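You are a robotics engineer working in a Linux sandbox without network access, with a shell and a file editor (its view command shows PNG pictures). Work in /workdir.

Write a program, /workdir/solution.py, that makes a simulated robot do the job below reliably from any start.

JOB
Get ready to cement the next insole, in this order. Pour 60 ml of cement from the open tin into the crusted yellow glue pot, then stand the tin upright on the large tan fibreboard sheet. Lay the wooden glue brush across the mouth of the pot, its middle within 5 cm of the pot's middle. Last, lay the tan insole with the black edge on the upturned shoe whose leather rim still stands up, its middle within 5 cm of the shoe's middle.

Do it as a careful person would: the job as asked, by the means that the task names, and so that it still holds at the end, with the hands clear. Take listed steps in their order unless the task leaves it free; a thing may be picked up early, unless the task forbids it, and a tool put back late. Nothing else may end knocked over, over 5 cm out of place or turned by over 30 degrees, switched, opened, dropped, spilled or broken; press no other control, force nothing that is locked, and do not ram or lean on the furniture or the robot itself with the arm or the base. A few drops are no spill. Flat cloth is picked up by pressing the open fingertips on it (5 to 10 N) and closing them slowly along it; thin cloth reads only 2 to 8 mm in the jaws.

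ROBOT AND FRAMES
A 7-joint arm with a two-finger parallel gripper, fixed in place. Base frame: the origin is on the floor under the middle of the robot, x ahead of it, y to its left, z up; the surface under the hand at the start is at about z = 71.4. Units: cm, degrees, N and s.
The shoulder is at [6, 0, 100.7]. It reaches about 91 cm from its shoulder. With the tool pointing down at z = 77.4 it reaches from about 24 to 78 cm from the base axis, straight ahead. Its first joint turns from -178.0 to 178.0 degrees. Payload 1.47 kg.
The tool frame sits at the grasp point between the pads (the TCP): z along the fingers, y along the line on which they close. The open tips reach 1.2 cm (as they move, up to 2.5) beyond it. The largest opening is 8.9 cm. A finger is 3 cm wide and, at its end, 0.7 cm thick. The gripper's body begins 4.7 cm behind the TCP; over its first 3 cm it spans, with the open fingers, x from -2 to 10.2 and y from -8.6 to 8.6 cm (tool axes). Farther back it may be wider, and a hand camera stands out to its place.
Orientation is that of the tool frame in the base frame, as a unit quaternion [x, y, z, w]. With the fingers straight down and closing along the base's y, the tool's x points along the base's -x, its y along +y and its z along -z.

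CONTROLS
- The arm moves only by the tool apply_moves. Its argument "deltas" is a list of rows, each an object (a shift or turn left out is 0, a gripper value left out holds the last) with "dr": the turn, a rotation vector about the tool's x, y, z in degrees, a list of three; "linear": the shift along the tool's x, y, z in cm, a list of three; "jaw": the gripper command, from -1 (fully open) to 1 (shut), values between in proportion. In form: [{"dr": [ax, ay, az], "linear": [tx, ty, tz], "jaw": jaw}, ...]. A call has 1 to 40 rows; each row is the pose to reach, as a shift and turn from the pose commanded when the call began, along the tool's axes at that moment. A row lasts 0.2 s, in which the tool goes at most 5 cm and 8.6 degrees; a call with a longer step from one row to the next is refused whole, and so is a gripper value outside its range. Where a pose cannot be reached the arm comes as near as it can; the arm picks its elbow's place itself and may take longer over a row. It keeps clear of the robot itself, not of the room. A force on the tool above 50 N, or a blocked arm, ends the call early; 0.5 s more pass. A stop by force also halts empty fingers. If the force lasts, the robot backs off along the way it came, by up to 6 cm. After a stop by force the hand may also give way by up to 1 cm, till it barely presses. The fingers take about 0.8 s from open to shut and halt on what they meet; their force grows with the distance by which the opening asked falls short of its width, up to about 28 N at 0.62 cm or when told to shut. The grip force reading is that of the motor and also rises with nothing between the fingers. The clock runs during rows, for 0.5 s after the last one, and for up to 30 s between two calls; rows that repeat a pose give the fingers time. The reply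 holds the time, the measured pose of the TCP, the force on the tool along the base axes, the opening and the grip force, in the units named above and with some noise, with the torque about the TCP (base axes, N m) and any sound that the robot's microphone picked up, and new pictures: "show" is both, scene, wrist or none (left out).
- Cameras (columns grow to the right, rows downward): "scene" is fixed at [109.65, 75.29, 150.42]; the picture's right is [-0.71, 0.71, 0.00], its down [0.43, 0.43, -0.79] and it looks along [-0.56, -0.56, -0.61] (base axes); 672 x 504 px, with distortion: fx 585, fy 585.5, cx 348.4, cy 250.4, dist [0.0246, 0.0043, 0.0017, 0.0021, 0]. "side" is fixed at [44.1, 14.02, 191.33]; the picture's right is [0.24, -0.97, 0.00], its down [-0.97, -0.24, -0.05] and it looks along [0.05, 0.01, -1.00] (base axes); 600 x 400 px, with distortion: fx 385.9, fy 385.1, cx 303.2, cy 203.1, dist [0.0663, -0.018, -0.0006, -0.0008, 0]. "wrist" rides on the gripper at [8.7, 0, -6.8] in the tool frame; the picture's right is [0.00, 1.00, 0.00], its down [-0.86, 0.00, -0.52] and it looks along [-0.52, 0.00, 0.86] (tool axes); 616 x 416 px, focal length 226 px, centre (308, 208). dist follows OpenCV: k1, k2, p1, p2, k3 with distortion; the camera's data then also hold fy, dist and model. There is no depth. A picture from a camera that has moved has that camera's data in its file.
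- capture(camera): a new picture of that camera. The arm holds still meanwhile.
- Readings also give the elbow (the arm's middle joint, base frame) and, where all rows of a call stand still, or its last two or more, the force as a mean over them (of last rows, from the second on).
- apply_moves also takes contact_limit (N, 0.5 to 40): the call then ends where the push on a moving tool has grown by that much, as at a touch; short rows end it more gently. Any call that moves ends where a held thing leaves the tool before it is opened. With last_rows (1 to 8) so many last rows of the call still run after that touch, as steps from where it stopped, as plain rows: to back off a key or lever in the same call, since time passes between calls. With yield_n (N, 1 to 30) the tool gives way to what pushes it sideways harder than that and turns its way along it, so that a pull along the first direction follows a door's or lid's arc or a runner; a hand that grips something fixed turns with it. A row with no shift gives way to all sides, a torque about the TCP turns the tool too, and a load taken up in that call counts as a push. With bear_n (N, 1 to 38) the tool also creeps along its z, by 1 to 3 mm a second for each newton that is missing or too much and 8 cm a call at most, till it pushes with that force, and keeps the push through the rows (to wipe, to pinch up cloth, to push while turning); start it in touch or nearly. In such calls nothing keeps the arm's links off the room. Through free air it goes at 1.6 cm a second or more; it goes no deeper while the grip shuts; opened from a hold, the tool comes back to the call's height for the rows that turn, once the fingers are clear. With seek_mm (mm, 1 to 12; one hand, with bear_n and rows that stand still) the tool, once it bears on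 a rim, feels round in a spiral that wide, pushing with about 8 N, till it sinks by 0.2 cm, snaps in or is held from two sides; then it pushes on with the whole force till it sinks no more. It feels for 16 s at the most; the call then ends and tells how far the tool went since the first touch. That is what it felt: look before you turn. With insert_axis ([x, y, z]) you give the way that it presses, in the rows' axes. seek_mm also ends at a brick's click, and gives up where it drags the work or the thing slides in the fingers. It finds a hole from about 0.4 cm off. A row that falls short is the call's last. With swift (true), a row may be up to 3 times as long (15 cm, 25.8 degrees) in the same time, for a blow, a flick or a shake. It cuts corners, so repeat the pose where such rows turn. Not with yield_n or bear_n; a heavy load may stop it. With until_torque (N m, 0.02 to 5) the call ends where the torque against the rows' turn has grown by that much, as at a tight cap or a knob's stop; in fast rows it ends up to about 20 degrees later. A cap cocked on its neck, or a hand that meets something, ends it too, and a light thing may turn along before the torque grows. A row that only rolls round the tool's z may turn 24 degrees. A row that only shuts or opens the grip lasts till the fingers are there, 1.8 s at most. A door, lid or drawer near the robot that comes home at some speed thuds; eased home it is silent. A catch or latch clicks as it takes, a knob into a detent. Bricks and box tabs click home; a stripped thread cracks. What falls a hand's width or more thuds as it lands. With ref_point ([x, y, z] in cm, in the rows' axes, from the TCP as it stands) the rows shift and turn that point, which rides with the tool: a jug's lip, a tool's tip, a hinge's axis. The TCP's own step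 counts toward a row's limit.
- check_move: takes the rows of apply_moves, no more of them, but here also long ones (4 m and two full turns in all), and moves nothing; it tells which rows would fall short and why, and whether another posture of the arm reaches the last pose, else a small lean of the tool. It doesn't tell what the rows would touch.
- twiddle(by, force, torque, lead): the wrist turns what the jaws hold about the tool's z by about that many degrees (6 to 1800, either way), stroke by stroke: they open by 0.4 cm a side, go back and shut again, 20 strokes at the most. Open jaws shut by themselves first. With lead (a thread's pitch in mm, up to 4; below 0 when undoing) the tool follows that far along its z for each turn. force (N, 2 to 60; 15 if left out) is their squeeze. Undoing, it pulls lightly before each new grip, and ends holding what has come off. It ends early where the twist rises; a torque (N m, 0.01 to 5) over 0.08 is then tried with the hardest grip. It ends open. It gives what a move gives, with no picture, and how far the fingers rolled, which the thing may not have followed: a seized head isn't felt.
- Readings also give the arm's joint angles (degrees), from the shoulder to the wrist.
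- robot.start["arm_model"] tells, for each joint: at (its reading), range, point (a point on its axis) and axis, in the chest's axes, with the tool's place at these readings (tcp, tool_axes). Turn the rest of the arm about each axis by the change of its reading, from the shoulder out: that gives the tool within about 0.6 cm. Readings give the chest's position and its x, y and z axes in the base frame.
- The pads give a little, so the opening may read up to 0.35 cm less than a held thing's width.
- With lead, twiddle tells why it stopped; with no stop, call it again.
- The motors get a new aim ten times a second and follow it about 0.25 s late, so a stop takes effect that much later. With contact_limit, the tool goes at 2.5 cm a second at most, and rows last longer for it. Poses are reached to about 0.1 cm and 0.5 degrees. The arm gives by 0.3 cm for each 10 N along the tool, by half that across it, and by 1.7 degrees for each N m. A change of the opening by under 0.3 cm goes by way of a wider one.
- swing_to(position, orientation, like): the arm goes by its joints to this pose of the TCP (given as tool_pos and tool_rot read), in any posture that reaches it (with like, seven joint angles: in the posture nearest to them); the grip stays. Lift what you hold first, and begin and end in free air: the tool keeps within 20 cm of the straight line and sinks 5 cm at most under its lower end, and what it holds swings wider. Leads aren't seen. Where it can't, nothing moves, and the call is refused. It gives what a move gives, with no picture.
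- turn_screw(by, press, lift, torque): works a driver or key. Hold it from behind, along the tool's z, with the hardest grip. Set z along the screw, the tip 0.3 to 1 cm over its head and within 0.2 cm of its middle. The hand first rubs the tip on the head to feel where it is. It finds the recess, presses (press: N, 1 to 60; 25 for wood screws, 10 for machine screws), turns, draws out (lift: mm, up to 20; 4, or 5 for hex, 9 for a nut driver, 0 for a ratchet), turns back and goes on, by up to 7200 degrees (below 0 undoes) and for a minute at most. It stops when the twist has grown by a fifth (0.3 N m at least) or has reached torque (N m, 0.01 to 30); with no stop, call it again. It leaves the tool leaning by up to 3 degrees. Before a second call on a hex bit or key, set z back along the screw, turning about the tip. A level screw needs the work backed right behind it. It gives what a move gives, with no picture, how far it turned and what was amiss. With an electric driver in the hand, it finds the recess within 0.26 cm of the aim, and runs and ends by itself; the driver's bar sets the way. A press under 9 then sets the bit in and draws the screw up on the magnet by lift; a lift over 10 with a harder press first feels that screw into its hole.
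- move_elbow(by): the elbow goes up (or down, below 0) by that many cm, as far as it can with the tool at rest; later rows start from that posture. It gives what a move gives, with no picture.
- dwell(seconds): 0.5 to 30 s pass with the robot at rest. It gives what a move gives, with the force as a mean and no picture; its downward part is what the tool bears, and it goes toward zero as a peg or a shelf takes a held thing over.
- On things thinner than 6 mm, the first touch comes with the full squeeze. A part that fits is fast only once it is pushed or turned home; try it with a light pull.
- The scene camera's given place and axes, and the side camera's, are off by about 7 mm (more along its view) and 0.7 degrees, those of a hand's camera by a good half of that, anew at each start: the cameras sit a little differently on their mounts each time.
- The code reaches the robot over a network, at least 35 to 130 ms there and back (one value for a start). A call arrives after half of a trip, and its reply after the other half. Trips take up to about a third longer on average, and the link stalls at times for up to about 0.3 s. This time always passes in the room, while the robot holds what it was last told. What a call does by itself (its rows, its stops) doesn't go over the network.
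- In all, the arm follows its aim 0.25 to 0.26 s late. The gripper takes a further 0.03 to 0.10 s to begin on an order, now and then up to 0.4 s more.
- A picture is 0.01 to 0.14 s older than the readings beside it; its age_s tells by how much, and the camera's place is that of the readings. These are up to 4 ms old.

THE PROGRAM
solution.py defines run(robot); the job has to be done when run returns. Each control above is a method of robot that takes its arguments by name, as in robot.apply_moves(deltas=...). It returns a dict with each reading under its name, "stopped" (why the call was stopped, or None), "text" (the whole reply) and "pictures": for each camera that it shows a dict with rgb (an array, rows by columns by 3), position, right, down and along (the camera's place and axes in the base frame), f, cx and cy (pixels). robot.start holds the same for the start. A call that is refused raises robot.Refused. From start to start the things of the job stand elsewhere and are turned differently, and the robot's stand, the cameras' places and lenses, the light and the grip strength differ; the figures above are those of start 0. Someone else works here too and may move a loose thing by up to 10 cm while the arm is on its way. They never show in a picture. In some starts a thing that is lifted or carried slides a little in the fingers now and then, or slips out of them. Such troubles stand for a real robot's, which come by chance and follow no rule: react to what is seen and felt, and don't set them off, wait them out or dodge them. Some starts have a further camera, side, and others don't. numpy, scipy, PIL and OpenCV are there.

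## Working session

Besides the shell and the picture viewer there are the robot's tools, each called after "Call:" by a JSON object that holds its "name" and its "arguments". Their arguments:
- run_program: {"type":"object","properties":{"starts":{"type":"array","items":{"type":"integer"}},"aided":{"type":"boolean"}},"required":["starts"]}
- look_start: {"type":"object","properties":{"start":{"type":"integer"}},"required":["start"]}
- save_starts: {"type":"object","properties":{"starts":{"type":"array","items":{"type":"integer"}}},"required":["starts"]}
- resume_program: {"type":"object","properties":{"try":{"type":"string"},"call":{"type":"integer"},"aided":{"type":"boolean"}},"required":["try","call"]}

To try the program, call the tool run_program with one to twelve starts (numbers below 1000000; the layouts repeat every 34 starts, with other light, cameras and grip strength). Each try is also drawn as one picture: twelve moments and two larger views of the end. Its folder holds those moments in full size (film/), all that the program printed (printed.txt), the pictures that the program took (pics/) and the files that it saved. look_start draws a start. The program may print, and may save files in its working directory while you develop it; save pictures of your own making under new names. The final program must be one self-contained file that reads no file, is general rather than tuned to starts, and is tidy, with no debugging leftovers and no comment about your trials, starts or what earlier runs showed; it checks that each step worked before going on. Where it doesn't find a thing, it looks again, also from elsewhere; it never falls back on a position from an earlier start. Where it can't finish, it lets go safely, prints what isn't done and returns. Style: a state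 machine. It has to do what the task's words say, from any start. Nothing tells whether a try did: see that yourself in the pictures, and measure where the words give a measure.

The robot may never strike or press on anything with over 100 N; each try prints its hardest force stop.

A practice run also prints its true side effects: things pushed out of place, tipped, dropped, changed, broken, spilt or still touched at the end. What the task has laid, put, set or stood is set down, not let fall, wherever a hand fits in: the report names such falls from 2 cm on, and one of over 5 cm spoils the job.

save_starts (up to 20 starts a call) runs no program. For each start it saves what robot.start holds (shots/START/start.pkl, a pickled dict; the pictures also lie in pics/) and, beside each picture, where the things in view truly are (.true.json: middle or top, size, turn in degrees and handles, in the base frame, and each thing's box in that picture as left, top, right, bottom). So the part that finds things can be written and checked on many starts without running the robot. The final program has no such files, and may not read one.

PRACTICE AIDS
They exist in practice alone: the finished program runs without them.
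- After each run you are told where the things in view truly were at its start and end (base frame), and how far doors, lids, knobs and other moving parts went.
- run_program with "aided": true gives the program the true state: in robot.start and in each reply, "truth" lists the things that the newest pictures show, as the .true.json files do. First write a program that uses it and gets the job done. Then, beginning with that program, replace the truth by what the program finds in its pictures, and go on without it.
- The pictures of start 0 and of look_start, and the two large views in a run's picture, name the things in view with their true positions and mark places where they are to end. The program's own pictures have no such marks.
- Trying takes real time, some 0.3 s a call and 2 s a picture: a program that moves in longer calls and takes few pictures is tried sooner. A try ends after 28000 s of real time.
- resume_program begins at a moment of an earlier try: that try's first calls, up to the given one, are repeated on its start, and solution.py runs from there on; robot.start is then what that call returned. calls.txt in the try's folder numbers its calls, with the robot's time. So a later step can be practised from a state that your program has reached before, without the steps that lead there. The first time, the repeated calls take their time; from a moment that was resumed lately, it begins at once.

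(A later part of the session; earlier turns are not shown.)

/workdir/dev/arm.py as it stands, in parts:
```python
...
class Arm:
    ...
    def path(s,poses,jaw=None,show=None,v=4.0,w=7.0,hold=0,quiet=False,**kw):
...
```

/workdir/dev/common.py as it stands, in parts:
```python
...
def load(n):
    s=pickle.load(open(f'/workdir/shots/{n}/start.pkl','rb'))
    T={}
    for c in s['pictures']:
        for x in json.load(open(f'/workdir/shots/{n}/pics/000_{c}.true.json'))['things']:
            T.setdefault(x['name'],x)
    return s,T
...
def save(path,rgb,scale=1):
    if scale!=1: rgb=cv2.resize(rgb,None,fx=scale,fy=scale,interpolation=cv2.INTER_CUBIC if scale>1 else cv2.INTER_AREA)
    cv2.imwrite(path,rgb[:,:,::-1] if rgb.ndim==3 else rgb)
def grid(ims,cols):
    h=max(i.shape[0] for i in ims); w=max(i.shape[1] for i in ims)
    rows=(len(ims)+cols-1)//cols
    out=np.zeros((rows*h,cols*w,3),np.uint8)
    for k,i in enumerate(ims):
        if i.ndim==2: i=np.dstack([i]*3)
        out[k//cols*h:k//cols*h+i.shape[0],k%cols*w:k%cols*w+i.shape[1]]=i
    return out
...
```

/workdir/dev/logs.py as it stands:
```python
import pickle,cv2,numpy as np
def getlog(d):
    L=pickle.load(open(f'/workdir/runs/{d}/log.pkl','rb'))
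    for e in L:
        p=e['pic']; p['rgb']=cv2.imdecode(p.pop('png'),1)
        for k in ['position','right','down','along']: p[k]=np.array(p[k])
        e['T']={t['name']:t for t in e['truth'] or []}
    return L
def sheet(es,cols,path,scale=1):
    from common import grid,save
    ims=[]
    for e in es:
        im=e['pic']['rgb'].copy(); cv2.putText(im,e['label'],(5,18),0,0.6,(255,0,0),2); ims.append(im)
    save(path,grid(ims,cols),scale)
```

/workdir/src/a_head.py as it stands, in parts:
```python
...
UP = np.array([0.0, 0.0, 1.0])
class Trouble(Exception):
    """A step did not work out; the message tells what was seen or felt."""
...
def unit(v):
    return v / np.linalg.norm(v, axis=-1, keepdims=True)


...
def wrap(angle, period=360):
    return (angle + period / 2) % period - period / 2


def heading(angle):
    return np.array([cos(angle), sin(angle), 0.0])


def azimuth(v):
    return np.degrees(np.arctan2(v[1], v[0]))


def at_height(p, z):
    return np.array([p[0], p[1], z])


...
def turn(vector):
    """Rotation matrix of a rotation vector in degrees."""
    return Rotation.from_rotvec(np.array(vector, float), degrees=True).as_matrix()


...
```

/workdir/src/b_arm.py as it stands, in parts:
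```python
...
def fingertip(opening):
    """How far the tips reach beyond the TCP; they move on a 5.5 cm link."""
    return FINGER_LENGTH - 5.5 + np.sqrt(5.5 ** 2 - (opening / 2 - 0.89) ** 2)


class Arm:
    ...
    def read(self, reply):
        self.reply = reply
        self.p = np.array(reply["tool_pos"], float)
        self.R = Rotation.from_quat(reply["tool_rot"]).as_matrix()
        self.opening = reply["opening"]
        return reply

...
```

View /workdir/out/s1.png

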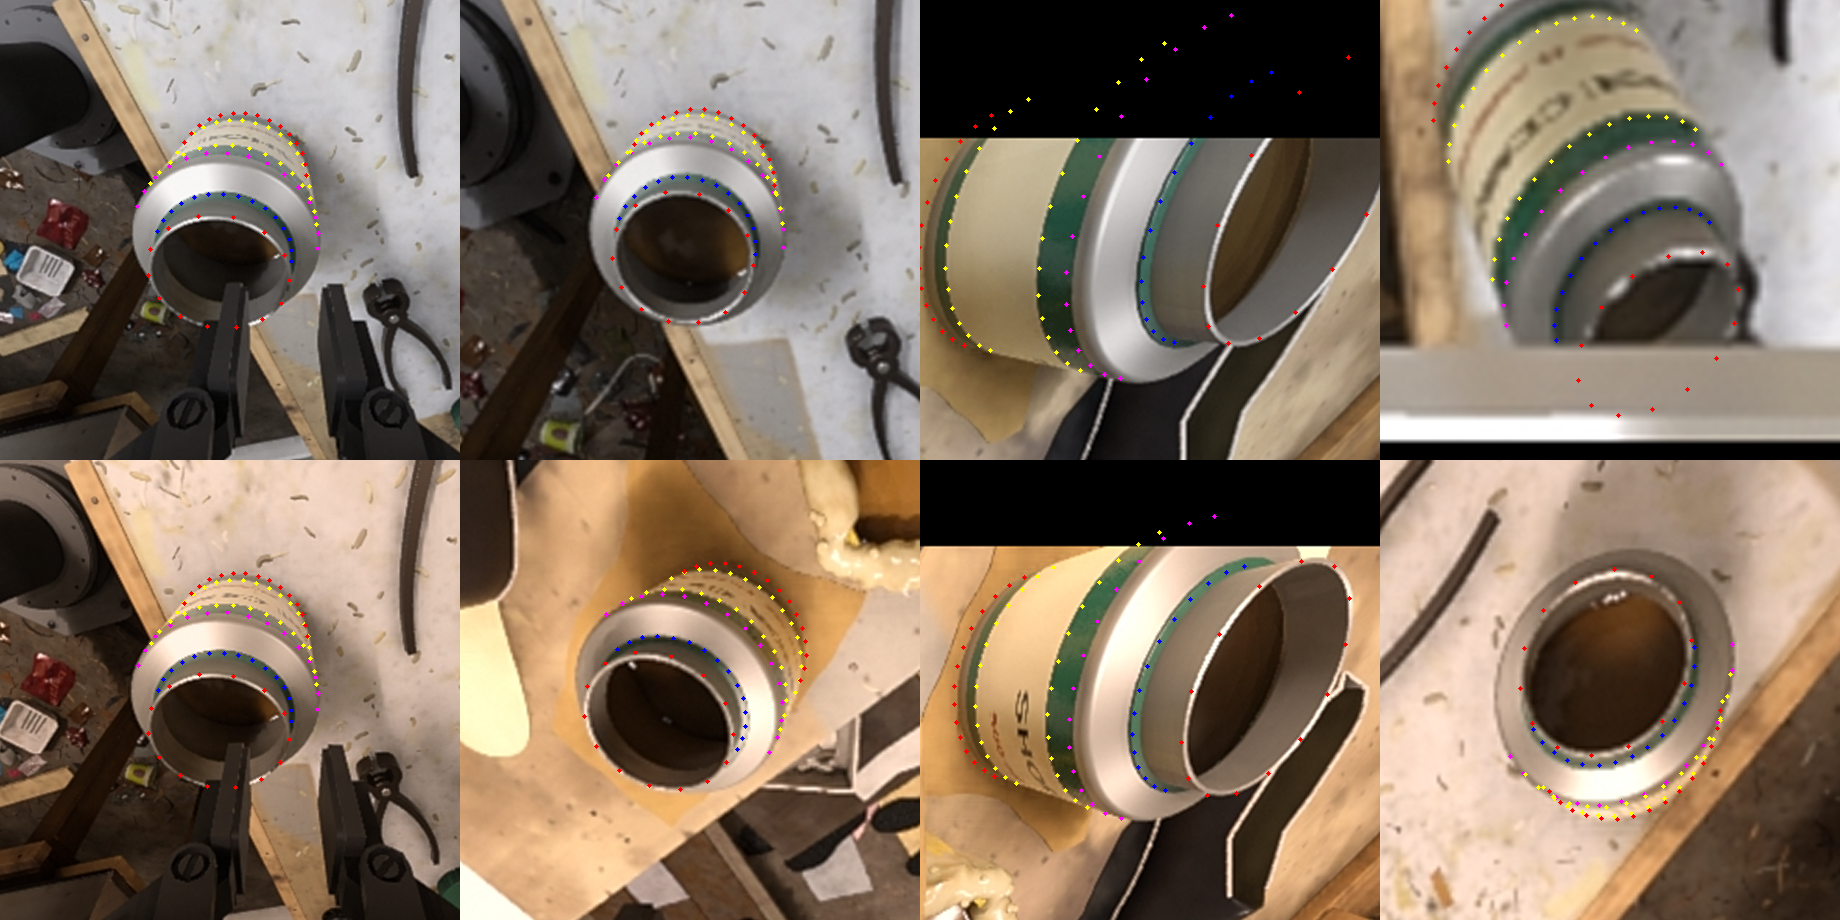

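```bash
cd /workdir && cat > src/c_vision.py <<'E'


# ---------------------------------------------------------------- pictures

# Colours against white: log(red/green) and its spread, log(green/blue) and its
# spread, and the lowest and highest log brightness.
COLOURS = {
    "tan": (0.11, 0.04, 0.33, 0.08, -1.2, 0.3),
    "wood": (0.14, 0.045, 0.31, 0.10, -1.1, 0.4),
    "board": (0.14, 0.035, 0.36, 0.08, -0.8, 0.4),
    "bristle": (0.11, 0.05, 0.44, 0.12, -1.1, 0.4),
    "cream": (0.05, 0.035, 0.20, 0.08, -0.8, 0.5),
    "cement": (0.28, 0.10, 0.62, 0.20, -1.9, -0.1),
    "brown": (0.27, 0.10, 0.45, 0.16, -1.9, -0.1),
    "green": (-0.35, 0.17, 0.08, 0.10, -1.9, 0.0),
    "grey": (0.0, 0.04, 0.0, 0.06, -1.2, 0.6),
    "dim": (0.0, 9.0, 0.0, 9.0, -9.0, -0.7),
    "black": (0.0, 0.25, 0.0, 0.35, -9.0, -1.0),
}
CAMERA = np.array([8.7, 0.0, -6.8])      # the hand camera in the tool frame


def block(low, high):
    return np.array(list(itertools.product(*zip(low, high))), float)


def gripper_blocks(opening):
    """Convex pieces, in the tool frame, that cover the fingers and the palm."""
    tip, half = fingertip(opening), opening / 2
    pad = block([-1.6, half - 0.15, tip - 4.2], [1.6, half + 1.1, tip + 0.1])
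    link = np.vstack([block([-1.9, half - 0.2, tip - 5.4], [1.9, half + 2.3, tip - 3.6]),
                      block([-2.0, 1.0, -7.0], [2.0, 6.2, -6.5])])
    return [pad, link, pad * [1, -1, 1], link * [1, -1, 1]]


class View:
    """A picture of the hand camera, with the hand and what it holds blanked."""

    def __init__(self, reply, cargo=()):
        picture = reply["pictures"]["wrist"]
        self.rgb = picture["rgb"]
        self.focal, self.centre = picture["f"], np.array([picture["cx"], picture["cy"]])
        left, _, right = np.linalg.svd(np.transpose([picture[k] for k in ("right", "down", "along")]))
        self.given = np.array(picture["position"], float), left @ right
        self.origin, self.axes = self.given
        self.white, self.layers = None, {}
        self.p, self.R = np.array(reply["tool_pos"]), Rotation.from_quat(reply["tool_rot"]).as_matrix()
        self.blanked = [*gripper_blocks(reply["opening"]), *cargo]

    def correct(self, mount, white=None):
        """Apply the camera's mounting error (shift, turn) and the light's colour."""
        origin, axes = self.given
        self.origin, self.axes = origin + axes @ mount[:3], axes @ turn(mount[3:])
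        self.white = white
        return self

    def rays(self, pixels):
        return np.c_[(pixels - self.centre) / self.focal, np.ones(len(pixels))] @ self.axes.T

    def free(self):
        """Mask of the pixels that show the room."""
        mask = np.ones(self.rgb.shape[:2], np.uint8)
        mask[int(0.93 * len(mask)):] = 0
        for corners in self.blanked:
            local = (corners @ self.R.T + self.p - self.origin) @ self.axes
            pixels = self.focal * local[:, :2] / np.maximum(local[:, 2:], 1) + self.centre
            cv2.fillConvexPoly(mask, cv2.convexHull(pixels.astype(np.int32)), 0)
        return cv2.erode(mask, np.ones((5, 5), np.uint8))

    def layer(self, name):
        """How well each pixel fits a colour or feature, 0 to 1; NaN where blanked."""
        if name.startswith("not "):
            return 1 - self.layer(name[4:])
        if name not in self.layers:
            tone = np.log((cv2.GaussianBlur(self.rgb.astype(np.float32), (0, 0), 0.6) + 8) / (self.white + 8))
            red, green, blue = cv2.split(tone.astype(np.float32))
            if name in COLOURS:
                u, du, v, dv, low, high = COLOURS[name]
                outside = np.maximum(0, np.maximum(low - green, green - high))
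                fit = np.exp(-0.5 * (((red - green - u) / du) ** 2 + ((green - blue - v) / dv) ** 2
                                     + (outside / 0.2) ** 2))
            elif name == "edge":
                slopes = [cv2.Sobel(c, -1, i, 1 - i) for c in (green, 2 * (red - blue)) for i in (0, 1)]
                fit = np.tanh(np.sqrt(sum(s ** 2 for s in slopes)))
            else:
                channel, kind = (blue, cv2.MORPH_TOPHAT) if name == "white line" else (red, cv2.MORPH_BLACKHAT)
                fit = np.tanh(2 * cv2.morphologyEx(channel, kind, np.ones((7, 7), np.uint8)))
            fit = cv2.GaussianBlur(fit, (0, 0), 0.8)
            self.layers[name] = np.where(self.free(), fit, np.nan).astype(np.float32)
        return self.layers[name]

    def sample(self, name, points, places, axes):
        """A layer's values at a thing's points, for each of many poses of it."""
        local = (self.axes.T @ axes).astype(np.float32) @ points.T.astype(np.float32)
        local += ((places - self.origin) @ self.axes).astype(np.float32)[:, :, None]
        scale = self.focal / np.maximum(local[:, 2], 1e-3)
        u, v = (local[:, i] * scale + float(self.centre[i]) for i in (0, 1))
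        return cv2.remap(self.layer(name), u, v, cv2.INTER_LINEAR, borderValue=np.nan)


def white_of(views):
    """The colour that white has in this light: that of the brightest in blue."""
    pixels = np.vstack([view.rgb[view.free() > 0][::7] for view in views]).astype(float)
    pixels = pixels[pixels.max(axis=1) < 250]
    low, high = np.percentile(pixels[:, 2], [93, 98])
    return np.median(pixels[(pixels[:, 2] >= low) & (pixels[:, 2] <= high)], axis=0)


def calibrate(views):
    """The camera's mounting error and the bench's height, from spots that are
    seen in two pictures."""
    sift = cv2.SIFT_create(1500, contrastThreshold=0.02)
    spots = [sift.detectAndCompute(cv2.cvtColor(v.rgb, cv2.COLOR_RGB2GRAY), v.free()) for v in views]
    pairs = []
    for (a, (keys_a, marks_a)), (b, (keys_b, marks_b)) in itertools.combinations(zip(views, spots), 2):
        if min(len(keys_a), len(keys_b)) < 2 or np.linalg.norm(a.origin - b.origin) < 3:
            continue
        pixels = np.array([keys_a[m.queryIdx].pt + keys_b[m.trainIdx].pt
                           for m, rival in cv2.BFMatcher().knnMatch(marks_a, marks_b, k=2)
                           if m.distance < 0.7 * rival.distance]) - 0.25
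        if len(pixels) > 5:
            pairs.append((a, b, pixels))
    if sum(len(pixels) for *_, pixels in pairs) < 150:
        raise Trouble("too few spots of the bench are seen twice")

    def meet(mount):
        """By how many pixels each two rays miss, and the heights where they meet."""
        misses, heights = [], []
        for a, b, pixels in pairs:
            one, two = a.correct(mount).rays(pixels[:, :2]), b.correct(mount).rays(pixels[:, 2:])
            normal, base = np.cross(one, two), b.origin - a.origin
            square = (normal ** 2).sum(axis=1) + 1e-9
            first, second = ((np.cross(base, ray) * normal).sum(axis=1) / square for ray in (two, one))
            misses.append(a.focal * (normal @ base) / np.sqrt(square) / np.hypot(first, second))
            heights.append(a.origin[2] + first * one[:, 2])
        return np.concatenate(misses), np.concatenate(heights)

    mount = np.zeros(6)
    for scale in (2, 0.7, 0.3):
        mount = least_squares(lambda x: meet(x)[0], mount, loss="cauchy", f_scale=scale).x
    misses, heights = meet(mount)
    heights = heights[(np.abs(misses) < 0.5) & (heights > 40)]
    crowd = (np.abs(heights[:, None] - heights) < 0.3).sum(axis=1)
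    return mount, np.median(heights[np.abs(heights - heights[crowd.argmax()]) < 0.4])


# ------------------------------------------------------------------ things

def border(corners, offsets=(0,), z=0.0, step=0.7):
    """Points round an anticlockwise polygon, pushed outward by each offset."""
    loop = np.array([*corners, corners[0]], float)
    run = np.r_[0, np.cumsum(np.linalg.norm(np.diff(loop, axis=0), axis=1))]
    marks = np.linspace(0, run[-1], int(run[-1] / step), endpoint=False)
    points = np.transpose([np.interp(marks, run, column) for column in loop.T] + [np.full(len(marks), z)])
    outward = np.cross(unit(np.roll(points, -1, axis=0) - np.roll(points, 1, axis=0)), UP)
    return np.vstack([points + offset * outward for offset in offsets])


def oblong(x0, x1, half):
    return [(x0, -half), (x1, -half), (x1, half), (x0, half)]


def arcs(span, *rings):
    """Points on rings (radius, z), up to `span` degrees to both sides of +x."""
    return np.array([at_height(radius * heading(angle), z)
                     for radius, z in rings for angle in np.linspace(-span, span, 3 + span // 5)])


def strands(*offsets):
    return np.array([[0, y, z] for y in offsets for z in range(6, 46)], float)


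class Kind:
    """What a thing looks like: parts (layer, points in its own frame). Its frame
    is `heights` above the bench; a round thing turns its +x to the camera."""

    def __init__(self, name, heights, parts, leeway=(0.3, 1, 1), round_=False):
        self.name, self.heights, self.leeway, self.round = name, heights, np.array(leeway, float), round_
        shuffle = np.random.default_rng(0).permutation
        self.parts = [(layer, shuffle(points)) for layer, points in parts]


INSOLE_OUTLINE = [
    (-13.1, 0), (-12.6, -1.4), (-11.4, -2.2), (-9, -2.45), (-4, -2.0), (-1.6, -1.85), (0, -2.0), (3.1, -3.15),
    (4.6, -3.45), (7.1, -3.5), (9, -3.15), (11, -2.3), (13.05, -1.0), (13.05, 0.8), (11, 2.0), (9, 2.8),
    (7.1, 3.3), (4.6, 3.5), (2, 3.35), (-2, 2.7), (-6, 2.5), (-10, 2.5), (-11.3, 2.35), (-12.5, 1.6)]
SHOE_RIM = [
    (-13.6, -1.5), (-11.2, -2.75), (-5.6, -2.65), (-1, -3.15), (2, -3.9), (8.4, -3.95), (13.8, -1.4),
    (13.8, 1.8), (8.4, 4.1), (4, 3.5), (1.5, 2.6), (-2, 2.0), (-5.5, 2.2), (-11, 2.85), (-13.6, 1.6)]
SHEET_OUTLINE = [
    (-10.2, -8), (-1.1, -7.4), (4.4, -6.3), (10.3, -4.2), (8.3, -1.7), (7.2, 1.3), (7.1, 6.8), (5.3, 8.3),
    (0.7, 5.7), (-5.7, 3.8), (-10.8, 1.5)]
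HANDLE_OUTLINE = [
    (-8.6, -0.5), (-4, -0.75), (1.8, -0.5), (3.9, -1.15), (3.9, 1.15), (1.8, 0.5), (-4, 0.75), (-8.6, 0.5)]

TIN = Kind("tin", [11.0], [
    ("white line", arcs(180, (2.93, 0))),
    ("green", np.vstack([arcs(70, (3.12, -1.65)), arcs(40, (4.5, -3.1), (4.5, -3.7))])),
    ("grey", arcs(100, (3.5, -2.0), (4.1, -2.35))),
    ("dim", arcs(100, (1.0, 0), (2.3, 0)))], round_=True)
POT = Kind("pot", [6.3], [
    ("cream", border(oblong(-4.6, 4.5, 2.4), (0.3, 0.7, 1.2))),
    ("cement", border(oblong(-4.6, 4.5, 2.4), (-0.3, -0.8, -1.6)))], leeway=(0.2, 0, 0))
POST = Kind("post", [0.0], [
    ("brown", strands(-0.6, 0, 0.6)),
    ("edge", strands(-1.4, 1.4)),
    ("not brown", strands(-2.4, 2.4))], leeway=(0, 4, 4), round_=True)
SHEET = Kind("sheet", [0.2], [
    ("board", border(SHEET_OUTLINE, (-0.4, -1.5, -3.5), step=1.2)),
    ("not board", border(SHEET_OUTLINE, (0.4, 1.5), step=1.2))], leeway=(0, 0, 0))
BRUSH = Kind("brush", [0.7], [
    ("wood", border(HANDLE_OUTLINE, (-0.15, -0.4))),
    ("not wood", border(HANDLE_OUTLINE, (0.2, 0.5))),
    ("grey", border(oblong(4.1, 5.9, 1.3), (-0.2, -0.5), step=0.4)),
    ("bristle", border(oblong(5.9, 8.6, 1.3), (-0.2, -0.6), step=0.5))], leeway=(0.2, 0, 1))
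INSOLE = Kind("insole", [1.0, 3.5], [
    ("tan", border(INSOLE_OUTLINE, (-0.2, -0.6, -1.5))),
    ("not tan", border(INSOLE_OUTLINE, (0.12, 0.6))),
    ("dim", border(INSOLE_OUTLINE, (0.12,), z=-0.05))], leeway=(1.0, 3, 5))
SHOE = Kind("shoe", [12.4], [
    ("cream", border(SHOE_RIM, (-1.0, -1.8), z=-1.2)),
    ("white line", border(SHOE_RIM, step=0.5)),
    ("black", border(SHOE_RIM, (0.1,), z=-1.0)),
    ("not cream", border(SHOE_RIM, (0.7,)))], leeway=(0.6, 0, 0))


def frames(poses):
    """Axes for poses given as rows of x, y, z, yaw, roll and pitch."""
    return Rotation.from_euler("ZYX", poses[:, [3, 5, 4]], degrees=True).as_matrix()


def likeness(kind, views, places, axes, detail=None):
    """How well the pictures show the thing at each pose, from 0 to 1."""
    turned = [axes] * len(views)
    if kind.round:
        sides = [unit(np.cross(axes[:, :, 2], view.origin - places)) for view in views]
        turned = [np.stack([np.cross(side, axes[:, :, 2]), side, axes[:, :, 2]], axis=2) for side in sides]
    fits = []
    for layer, points in kind.parts:
        values = np.array([view.sample(layer, points[:detail], places, frame) for view, frame in zip(views, turned)])
        count = np.isfinite(values).sum(axis=0)
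        fits.append(np.where(count, np.nansum(values, axis=0) / np.maximum(count, 1), 0.2).mean(axis=1))
    return np.prod(np.array(fits) + 1e-3, axis=0) ** (1 / len(fits))


def refine(kind, views, pose, spread, rounds=14):
    """Improve a pose by drawing ever closer guesses round the best ones."""
    random = np.random.default_rng(0)
    start, spread = np.array(pose, float), np.array(spread, float)
    mean, scatter = np.zeros(6), np.eye(6)
    for _ in range(rounds):
        guesses = np.vstack([mean, random.multivariate_normal(mean, scatter, 200)])
        poses = start + guesses * spread
        fits = likeness(kind, views, poses[:, :3], frames(poses))
        best = np.argsort(0.002 * (guesses ** 2).sum(axis=1) - fits)[:25]
        steps = guesses[best] - mean
        mean, scatter = guesses[best].mean(axis=0), 0.3 * scatter + 0.7 * steps.T @ steps / len(best)
    pose = poses[best[0]]
    return Thing(pose=pose, p=pose[:3], R=frames(pose[None])[0], yaw=pose[3], fit=fits[best[0]])


def search(kind, views, places):
    """The best match of a thing at any of the places, turned any way."""
    yaws = [0] if kind.round else range(0, 360, 10)
    poses = np.zeros((len(yaws), len(places), 6))
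    poses[..., :3], poses[..., 3] = places, np.array(yaws)[:, None]
    axes = np.repeat(frames(poses[:, 0]), len(places), axis=0)
    poses = poses.reshape(-1, 6)
    for detail, keep in ((3, 30000), (12, 2000), (None, 2000)):
        fits = np.concatenate([likeness(kind, views, poses[i:i + 30000, :3], axes[i:i + 30000], detail)
                               for i in range(0, len(poses), 30000)])
        best = np.argsort(-fits)[:keep]
        poses, axes = poses[best], axes[best]
    spread = np.r_[0.7, 0.7, kind.leeway[0], 0 if kind.round else 5, kind.leeway[1:]]
    found = []
    while len(poses) and len(found) < 5:
        found.append(refine(kind, views, poses[0], spread, rounds=6))
        poses = poses[np.linalg.norm(poses[:, :2] - poses[0, :2], axis=1) + np.abs(wrap(poses[:, 3] - poses[0, 3])) / 10 > 3]
    best = max(found, key=lambda thing: thing.fit)
    return refine(kind, views, best.pose, spread / 2)
E
cat > dev/eng.py <<'E'
import sys; sys.path.insert(0,'/workdir/dev')
import time,os
from logs import getlog
from common import save,grid
for f in ('a_head','b_arm','c_vision'): exec(compile(open(f'/workdir/src/{f}.py').read(),f,'exec'))
RUNS=['014_start%d'%i for i in (1,2,4,5,6,7,12,13)]+['013_start%d'%i for i in (0,3,9)]
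NAMES={'tin':('cement tin',5.5),'pot':('yellow glue pot',3.0),'sheet':('tan fibreboard sheet',0.1),'brush':('glue brush',0.3),'insole':('leather-backed tan insole',0.35),'shoe':('cemented black shoe',6.0)}
def mk(e,cargo=()): return View(dict(pictures={'wrist':e['pic']},tool_pos=e['p'],tool_rot=Rotation.from_matrix(e['R']).as_quat(),opening=e['opening']),cargo)
def setup(d):
    W=[e for e in getlog(d) if e['cam']=='wrist']; S=[mk(e) for e in W if e['label']=='survey']
    f=f'/workdir/runs/{d}/cal2.npy'
    if not os.path.exists(f): m,b=calibrate(S); np.save(f,np.r_[m,b])
    x=np.load(f); w=white_of(S); T={}
    for e in W:
        T={**T,**e['T']}; e['TT']=T
    return W,[v.correct(x[:6],w) for v in S],x[:6],x[6],w
def err(kind,t,T):
    if kind.name=='post':
        pot=T['yellow glue pot']; Rz=turn((pot['yaw']+120)*UP); z=np.array([[10.],[35.]])
        L=(np.array([8.9,-1.2,72])+z*np.array([-0.05,-0.007,1]))@Rz.T+at_height(pot['centre'],0)
        return 'fit %.2f '%t.fit+str(np.round(t.p+z*t.R[:,2]-L,1)[:,:2].tolist())
    n,dz=NAMES[kind.name]; q=T[n]; d=t.p-np.array(q['centre'])-dz*t.R[:,2]
    d=d if kind.round else turn(-q['yaw']*UP)@d
    return 'fit %.2f d %5.2f %5.2f %5.2f yaw %4.1f r/p %4.1f %4.1f'%(t.fit,*d,0 if kind.round else wrap(t.yaw-q['yaw'],180 if kind is POT else 360),*t.pose[4:])
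def draw(v,kind,t):
    im=v.rgb.copy(); im[v.free()==0]//=np.array([1,3,1],np.uint8); im[v.free()==0,2]=120
    if t is None: return im
    R=t.R
    if kind.round: s=unit(np.cross(R[:,2],v.origin-t.p)); R=np.c_[np.cross(s,R[:,2]),s,R[:,2]]
    for k,(l,P) in enumerate(kind.parts):
        c=(P@R.T+t.p-v.origin)@v.axes; c=c[c[:,2]>1]
        for u in v.focal*c[:,:2]/c[:,2:]+v.centre: cv2.circle(im,tuple(np.round(u).astype(int).tolist()),0,[(255,0,0),(0,255,0),(0,0,255),(255,0,255),(0,255,255)][k],-1)
    return im
E
cat > /tmp/a.py <<'E'
exec(open('dev/eng.py').read())
for d in RUNS[:3]:
    W,S,m,b,w=setup(d); T=[e for e in W if e['label']=='survey'][-1]['TT']; print(d,np.round(m,2),round(b,2),w)
    g=np.mgrid[-95:95:1.0,-95:95:1.0].reshape(2,-1).T; r=np.hypot(*g.T); mid=azimuth(np.array(T['leather-backed tan insole']['centre'])-[6,0,0])
    g=g[(r>25)&(r<92)&(np.abs(wrap(azimuth(g.T)-mid))<75)]+[6,0]
    for k in (TIN,POT,POST,SHEET,BRUSH,INSOLE,SHOE):
        t0=time.time(); t=search(k,S,np.vstack([np.c_[g,np.full(len(g),b+h)] for h in k.heights])); print('  %-7s'%k.name,err(k,t,T),'%.1fs'%(time.time()-t0))
E
python3 /tmp/a.py
```

```text
014_start1 [-0.22 -0.27 -0.22 -0.59  0.3   0.12] 72.01 [205. 200. 196.]
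  tin     fit 0.48 d  0.01  0.11  0.12 yaw  0.0 r/p  0.2  0.0 2.1s
  pot     fit 0.70 d -0.10 -0.12  0.21 yaw  1.5 r/p  0.0  0.0 5.9s
  post    fit 0.68 [[0.3, 0.1], [0.3, -0.5]] 2.0s
  sheet   fit 0.87 d  0.02  0.08  0.01 yaw -0.4 r/p  0.0  0.0 5.7s
  brush   fit 0.71 d -0.10  0.02 -0.17 yaw  0.1 r/p  0.0 -0.2 9.8s
  insole  fit 0.62 d -1.78  2.78 -0.29 yaw -23.5 r/p  1.4  2.0 15.3s
  shoe    fit 0.57 d -0.03  0.04  0.15 yaw -0.3 r/p  0.0  0.0 11.2s
014_start2 [-0.06  0.26 -1.03  0.72  0.18 -0.07] 72.08 [210. 207. 203.]
  tin     fit 0.46 d -0.02  0.07  0.32 yaw  0.0 r/p  0.2 -0.0 1.8s
  pot     fit 0.69 d -0.04  0.00  0.34 yaw  0.7 r/p  0.0  0.0 5.6s
  post    fit 0.72 [[0.3, 0.1], [0.7, 0.3]] 2.0s
  sheet   fit 0.86 d  0.20  0.09  0.08 yaw -1.0 r/p  0.0  0.0 6.0s
  brush   fit 0.73 d -0.01  0.07 -0.05 yaw  0.0 r/p  0.0 -0.4 10.6s
  insole  fit 0.73 d -0.11 -0.15  0.32 yaw -0.2 r/p  4.0  5.1 15.3s
  shoe    fit 0.57 d -0.17  0.13  0.27 yaw -0.5 r/p  0.0  0.0 10.3s
014_start4 [ 0.04 -0.06  0.45 -0.31  0.02 -0.17] 71.95 [199. 202. 205.]
  tin     fit 0.57 d -0.05  0.00  0.11 yaw  0.0 r/p -0.2 -0.6 1.4s
  pot     fit 0.72 d  0.06 -0.14  0.23 yaw  0.5 r/p  0.0  0.0 4.6s
  post    fit 0.65 [[0.2, -0.0], [0.5, -0.5]] 1.8s
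  sheet   fit 0.86 d  0.15 -0.08 -0.05 yaw -0.3 r/p  0.0  0.0 5.1s
  brush   fit 0.78 d -0.00 -0.11 -0.05 yaw  0.3 r/p  0.0  0.1 9.5s
  insole  fit 0.74 d -0.12 -0.38  0.34 yaw -0.7 r/p  4.2  4.8 13.1s
  shoe    fit 0.55 d -0.15  0.09 -0.00 yaw -0.2 r/p  0.0  0.0 11.1s
```

```bash
cd /workdir && python3 - <<'E'
s=open('src/c_vision.py').read()
a=s.index('    def sample(self'); b=s.index('def white_of')
s=s[:a]+'''    def pixels(self, points):
        """Columns and rows of an array of points (any x any x 3, float32)."""
        x, y, z = cv2.split(cv2.transform(points, np.c_[self.axes.T, -self.origin @ self.axes]))
        scale = self.focal / np.maximum(z, 1e-3)
        return x * scale + float(self.centre[0]), y * scale + float(self.centre[1])


'''+s[b:]
a=s.index('def likeness'); b=s.index('def refine')
s=s[:a]+'''def placed(points, places, axes):
    """A thing's points at each of many poses: points x poses x 3."""
    matrix = np.concatenate([axes, places[:, :, None]], axis=2).reshape(-1, 4).astype(np.float32)
    return (np.c_[points, np.ones(len(points))].astype(np.float32) @ matrix.T).reshape(len(points), -1, 3)


def facing(view, places, axes):
    """The axes of round things, turned so that their +x is toward the camera."""
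    side = unit(np.cross(axes[:, :, 2], view.origin - places))
    return np.stack([np.cross(side, axes[:, :, 2]), side, axes[:, :, 2]], axis=2)


def likeness(kind, views, places, axes, detail=None):
    """How well the pictures show the thing at each pose, from 0 to 1."""
    fit = 1.0
    turned = [facing(view, places, axes) for view in views] if kind.round else None
    for layer, points in kind.parts:
        points, total, count = points[:detail], 0.0, 0
        world = placed(points, places, axes)
        for number, view in enumerate(views):
            if kind.round:
                world = placed(points, places, turned[number])
            values = cv2.remap(view.layer(layer), *view.pixels(world), cv2.INTER_LINEAR, borderValue=np.nan)
            total, count = total + np.fmax(values, 0), count + np.isfinite(values).astype(np.float32)
        fit = fit * (((total + 0.002) / (count + 0.01)).mean(axis=0) + 1e-3)
    return fit ** (1 / len(kind.parts))


'''+s[b:]
s=s.replace('''        if name.startswith("not "):
            return 1 - self.layer(name[4:])
        if name not in self.layers:''','''        if name.startswith("not ") and name not in self.layers:
            self.layers[name] = 1 - self.layer(name[4:])
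        if name not in self.layers:''')
s=s.replace('''    ("not tan", border(INSOLE_OUTLINE, (0.12, 0.6))),
    ("dim", border(INSOLE_OUTLINE, (0.12,), z=-0.05))]''','''    ("not tan", border(INSOLE_OUTLINE, (0.12, 0.6))),
    ("black line", border(INSOLE_OUTLINE, (0.12,), z=-0.05))]''')
s=s.replace('30000','8000').replace('(3, 8000)','(4, 40000)')
open('src/c_vision.py','w').write(s)
E
cat > /tmp/a.py <<'E'
exec(open('dev/eng.py').read())
for d in RUNS[:4]:
    W,S,m,b,w=setup(d); T=[e for e in W if e['label']=='survey'][-1]['TT']; print(d,np.round(m,2),round(b,2),w)
    g=np.mgrid[-95:95:1.0,-95:95:1.0].reshape(2,-1).T; r=np.hypot(*g.T); mid=azimuth(np.array(T['leather-backed tan insole']['centre'])-[6,0,0])
    g=g[(r>25)&(r<92)&(np.abs(wrap(azimuth(g.T)-mid))<75)]+[6,0]
    for k in (INSOLE,):
        t0=time.time(); t=search(k,S,np.vstack([np.c_[g,np.full(len(g),b+h)] for h in k.heights])); print('  %-7s'%k.name,err(k,t,T),'%.1fs'%(time.time()-t0))
        for n in ('leather-backed tan insole','plain tan insole'):
            q=T[n]; t=refine(k,S,[*q['centre'],q['yaw'],0,5],[.5,.5,.5,3,3,3]); print('     ',err(k,t,T),[ '%.2f'%likeness(Kind('',0,[p]),S,t.p[None],t.R[None])[0] for p in k.parts])
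E
python3 /tmp/a.py
```

```text
014_start1 [-0.22 -0.27 -0.22 -0.59  0.3   0.12] 72.01 [205. 200. 197.]
  insole  fit 0.59 d  0.26 -0.02 -0.10 yaw -0.6 r/p  6.6  5.4 4.9s
      fit 0.59 d  0.25 -0.04 -0.06 yaw -0.4 r/p  5.5  5.8 ['0.82', '0.62', '0.39']
      fit 0.41 d -0.60  1.57 -0.93 yaw -27.2 r/p  2.5  7.7 ['0.77', '0.62', '0.14']
014_start2 [-0.06  0.26 -1.03  0.72  0.18 -0.07] 72.08 [211. 208. 203.]
  insole  fit 0.62 d  0.37 -0.15  0.25 yaw  0.2 r/p  4.0  7.2 5.0s
      fit 0.62 d  0.34 -0.06 -0.02 yaw -0.3 r/p  3.8  5.8 ['0.80', '0.67', '0.45']
      fit 0.43 d -0.44  1.56 -0.93 yaw -27.2 r/p  2.5  8.1 ['0.74', '0.64', '0.17']
014_start4 [ 0.04 -0.06  0.45 -0.31  0.02 -0.17] 71.95 [199. 202. 205.]
  insole  fit 0.63 d  0.22 -0.19 -0.12 yaw -0.7 r/p  5.1  5.2 5.2s
      fit 0.63 d  0.24 -0.21 -0.10 yaw -0.5 r/p  4.4  5.7 ['0.86', '0.66', '0.45']
      fit 0.46 d -0.48  1.33 -0.91 yaw -27.7 r/p  2.4  7.1 ['0.77', '0.62', '0.20']
014_start5 [-0.5   0.06  0.25 -0.39  0.    0.07] 72.08 [217. 212. 211.]
  insole  fit 0.56 d  0.09 -0.10  0.01 yaw -1.6 r/p  5.5  3.5 5.4s
      fit 0.57 d  0.18 -0.11  0.01 yaw -0.6 r/p  5.5  5.7 ['0.76', '0.62', '0.38']
      fit 0.41 d -0.45  1.52 -0.90 yaw -27.8 r/p  2.3  7.0 ['0.73', '0.65', '0.15']
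```

```bash
cd /workdir && cat > /tmp/b.py <<'E'
exec(open('dev/eng.py').read())
TINB=[np.array([at_height(4.8*heading(a),z) for a in range(0,360,30) for z in (2.3,11.9)]+[at_height(3.2*heading(a),.5) for a in range(0,360,30)])+[0,-2.7,0]]
BRB=[block([-9,-1.6,1.5],[9,1.6,2.9])]; INB=[block([-16.5,-4.6,1.3],[10.5,3.6,2.6])]
def near(p,reach,zs):
    g=np.mgrid[-reach:reach+.1,-reach:reach+.1].reshape(2,-1).T; return np.vstack([np.c_[g+p[:2]+[.3,.4],np.full(len(g),z)] for z in zs])
cases=[(TIN,[('tin far',0)],()),(TIN,[('tin near',0)],()),(TIN,[('tin far',0),('tin near',0)],()),(TIN,[('tin stood',0)],()),(POT,[('pot view',0)],TINB),(POT,[('pot view',1)],BRB),(SHEET,[('station',0)],TINB),(SHEET,[('spun',0)],TINB),
(BRUSH,[('brush far',0)],()),(BRUSH,[('brush near',0)],()),(BRUSH,[('brush laid',0)],()),(INSOLE,[('insole far',0),('insole mid',0),('insole near',0)],()),(INSOLE,[('insole near',0)],()),(SHOE,[('shoe',0),('shoe',1)],()),(SHOE,[('shoe again',0)],INB),(INSOLE,[('insole laid',0)],())]
sel=[int(a) for a in sys.argv[1:]] or range(len(cases)); out={i:[] for i in sel}; ims=[]
for d in RUNS[:8]:
    W,S,m,b,w=setup(d)
    for i in sel:
        k,labs,cargo=cases[i]
        try: es=[[e for e in W if e['label']==l][n] for l,n in labs]
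        except IndexError: continue
        V=[mk(e,cargo).correct(m,w) for e in es]; T=es[-1]['TT']; c=np.array(T[NAMES[k.name][0]]['centre'])
        zs=[c[2]+.3] if 'laid' in labs[0][0] else [b+h for h in k.heights]
        t=search(k,V,near(c,12,zs)); out[i].append(d[9:]+' '+err(k,t,T))
        if d==RUNS[5]: ims.append(draw(V[-1],k,t))
for i in sel: print(i,cases[i][0].name,cases[i][1]); print('\n'.join('   '+x for x in out[i]))
save('out/s1.png',grid(ims,3))
E
time python3 /tmp/b.py 0 1 3 4 5 6 7 8 9
```

```text
0 tin [('tin far', 0)]
   1 fit 0.61 d  0.03 -0.04 -0.02 yaw  0.0 r/p -0.4 -0.2
   2 fit 0.62 d  0.04 -0.06  0.07 yaw  0.0 r/p -0.2  0.2
   4 fit 0.65 d -0.02 -0.11  0.05 yaw  0.0 r/p -0.9 -0.3
   5 fit 0.57 d -0.03 -0.01  0.06 yaw  0.0 r/p  0.0  0.6
   6 fit 0.59 d -0.02 -0.03  0.02 yaw  0.0 r/p -0.5  0.7
   7 fit 0.54 d -0.06 -0.04  0.00 yaw  0.0 r/p -0.2  0.1
   12 fit 0.62 d  0.08 -0.13  0.11 yaw  0.0 r/p -0.3  0.7
   13 fit 0.55 d  0.08 -0.12  0.04 yaw  0.0 r/p -0.7 -0.3
1 tin [('tin near', 0)]
   1 fit 0.65 d -0.01 -0.08  0.01 yaw  0.0 r/p -0.2  0.2
   2 fit 0.64 d  0.05 -0.06  0.02 yaw  0.0 r/p  0.0  0.2
   4 fit 0.67 d -0.03 -0.06  0.03 yaw  0.0 r/p -0.2  0.5
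   5 fit 0.64 d  0.02  0.00  0.09 yaw  0.0 r/p -0.1  0.5
   6 fit 0.66 d  0.01 -0.06 -0.00 yaw  0.0 r/p -0.2  0.3
   7 fit 0.60 d -0.05 -0.03  0.01 yaw  0.0 r/p  0.1  0.3
   12 fit 0.64 d  0.09 -0.15  0.15 yaw  0.0 r/p -0.4  0.7
   13 fit 0.62 d  0.07 -0.04  0.03 yaw  0.0 r/p -0.5  0.2
3 tin [('tin stood', 0)]
   1 fit 0.54 d  0.04  0.16 -0.00 yaw  0.0 r/p  1.0 -0.7
   2 fit 0.55 d -0.07 -0.09  0.12 yaw  0.0 r/p  0.6  0.2
   4 fit 0.57 d -0.01  0.06 -0.05 yaw  0.0 r/p  0.7 -0.7
   5 fit 0.54 d  0.00  0.08  0.02 yaw  0.0 r/p  0.9 -0.1
   6 fit 0.55 d -0.15  0.07  0.08 yaw  0.0 r/p  0.9  0.7
   7 fit 0.47 d -0.18  0.04  0.18 yaw  0.0 r/p  0.0  0.6
   12 fit 0.58 d  0.08  0.05  0.13 yaw  0.0 r/p  0.2 -1.0
   13 fit 0.46 d -0.07 -0.00  0.07 yaw  0.0 r/p  0.4  0.3
4 pot [('pot view', 0)]
   1 fit 0.75 d -0.11  0.15 -0.13 yaw  0.6 r/p  0.0  0.0
   2 fit 0.75 d -0.14  0.14 -0.03 yaw  1.4 r/p  0.0  0.0
   4 fit 0.77 d -0.12  0.04 -0.11 yaw  0.8 r/p  0.0  0.0
   5 fit 0.76 d -0.18  0.05 -0.08 yaw  1.4 r/p  0.0  0.0
   6 fit 0.75 d -0.21  0.05  0.09 yaw  0.1 r/p  0.0  0.0
   7 fit 0.68 d  0.07  0.18 -0.32 yaw  4.1 r/p  0.0  0.0
   12 fit 0.78 d -0.01  0.22 -0.05 yaw  2.8 r/p  0.0  0.0
   13 fit 0.69 d -0.23  0.14 -0.13 yaw  2.0 r/p  0.0  0.0
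5 pot [('pot view', 1)]
   1 fit 0.78 d -0.17  0.12 -0.12 yaw  0.7 r/p  0.0  0.0
   2 fit 0.78 d -0.22  0.13 -0.08 yaw  1.6 r/p  0.0  0.0
   4 fit 0.78 d -0.07  0.03 -0.11 yaw  1.2 r/p  0.0  0.0
   5 fit 0.78 d -0.19  0.05 -0.09 yaw  1.0 r/p  0.0  0.0
   6 fit 0.79 d -0.20  0.09  0.01 yaw  1.2 r/p  0.0  0.0
   7 fit 0.72 d -0.14  0.01  0.04 yaw  1.5 r/p  0.0  0.0
   13 fit 0.71 d -0.06  0.11 -0.06 yaw  3.2 r/p  0.0  0.0
6 sheet [('station', 0)]
   1 fit 0.94 d  0.06  0.08  0.01 yaw -0.4 r/p  0.0  0.0
   2 fit 0.93 d  0.15 -0.01  0.08 yaw -0.4 r/p  0.0  0.0
   4 fit 0.91 d  0.15 -0.11 -0.05 yaw -0.4 r/p  0.0  0.0
   5 fit 0.91 d  0.10 -0.08  0.08 yaw -0.2 r/p  0.0  0.0
   6 fit 0.88 d  0.06 -0.00  0.12 yaw -0.5 r/p  0.0  0.0
   7 fit 0.91 d  0.04 -0.04  0.06 yaw -0.5 r/p  0.0  0.0
   12 fit 0.93 d  0.11 -0.06  0.18 yaw -0.5 r/p  0.0  0.0
   13 fit 0.94 d  0.18 -0.10  0.04 yaw -0.0 r/p  0.0  0.0
7 sheet [('spun', 0)]
   1 fit 0.94 d  0.13 -0.05  0.01 yaw -0.6 r/p  0.0  0.0
   2 fit 0.93 d  0.28  0.10  0.08 yaw -0.4 r/p  0.0  0.0
   4 fit 0.80 d  0.20  0.16 -0.05 yaw -2.1 r/p  0.0  0.0
   5 fit 0.90 d  0.30  0.09  0.08 yaw -1.3 r/p  0.0  0.0
   6 fit 0.89 d  0.15 -0.03  0.12 yaw -0.7 r/p  0.0  0.0
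   7 fit 0.91 d  0.02 -0.14  0.06 yaw -0.6 r/p  0.0  0.0
   12 fit 0.72 d  0.25 -0.05  0.18 yaw -0.6 r/p  0.0  0.0
   13 fit 0.84 d  0.32  0.04  0.04 yaw  0.1 r/p  0.0  0.0
8 brush [('brush far', 0)]
   1 fit 0.87 d  0.02  0.05 -0.11 yaw -0.1 r/p  0.0  0.2
   2 fit 0.87 d  0.03  0.09 -0.07 yaw -0.2 r/p  0.0  0.2
   4 fit 0.89 d  0.08 -0.03 -0.18 yaw -0.3 r/p  0.0  0.5
   5 fit 0.86 d  0.03  0.04 -0.01 yaw -0.2 r/p  0.0  1.2
   6 fit 0.88 d  0.00  0.07 -0.12 yaw  0.0 r/p  0.0  0.9
   7 fit 0.85 d -0.00 -0.01 -0.09 yaw -0.1 r/p  0.0  0.6
   12 fit 0.88 d  0.02  0.11  0.00 yaw -0.1 r/p  0.0  0.8
   13 fit 0.86 d -0.10  0.06 -0.04 yaw -0.1 r/p  0.0  0.7
9 brush [('brush near', 0)]
   1 fit 0.78 d  0.12 -0.00 -0.04 yaw -0.5 r/p  0.0  0.8
   2 fit 0.78 d  0.08  0.01 -0.00 yaw -0.6 r/p  0.0  0.4
   4 fit 0.75 d  0.05 -0.01 -0.02 yaw -0.4 r/p  0.0  0.2
   5 fit 0.81 d  0.04  0.03  0.07 yaw -0.4 r/p  0.0  0.7
   6 fit 0.69 d -0.05  0.01  0.11 yaw -0.7 r/p  0.0  0.8
   7 fit 0.65 d -0.01  0.04  0.01 yaw  0.6 r/p  0.0  0.1
   12 fit 0.76 d  0.03  0.02  0.14 yaw -0.7 r/p  0.0  0.6
   13 fit 0.61 d -0.07  0.01 -0.01 yaw -0.7 r/p  0.0 -0.5
real	0m38.744s
user	0m49.079s
sys	0m1.259s
```

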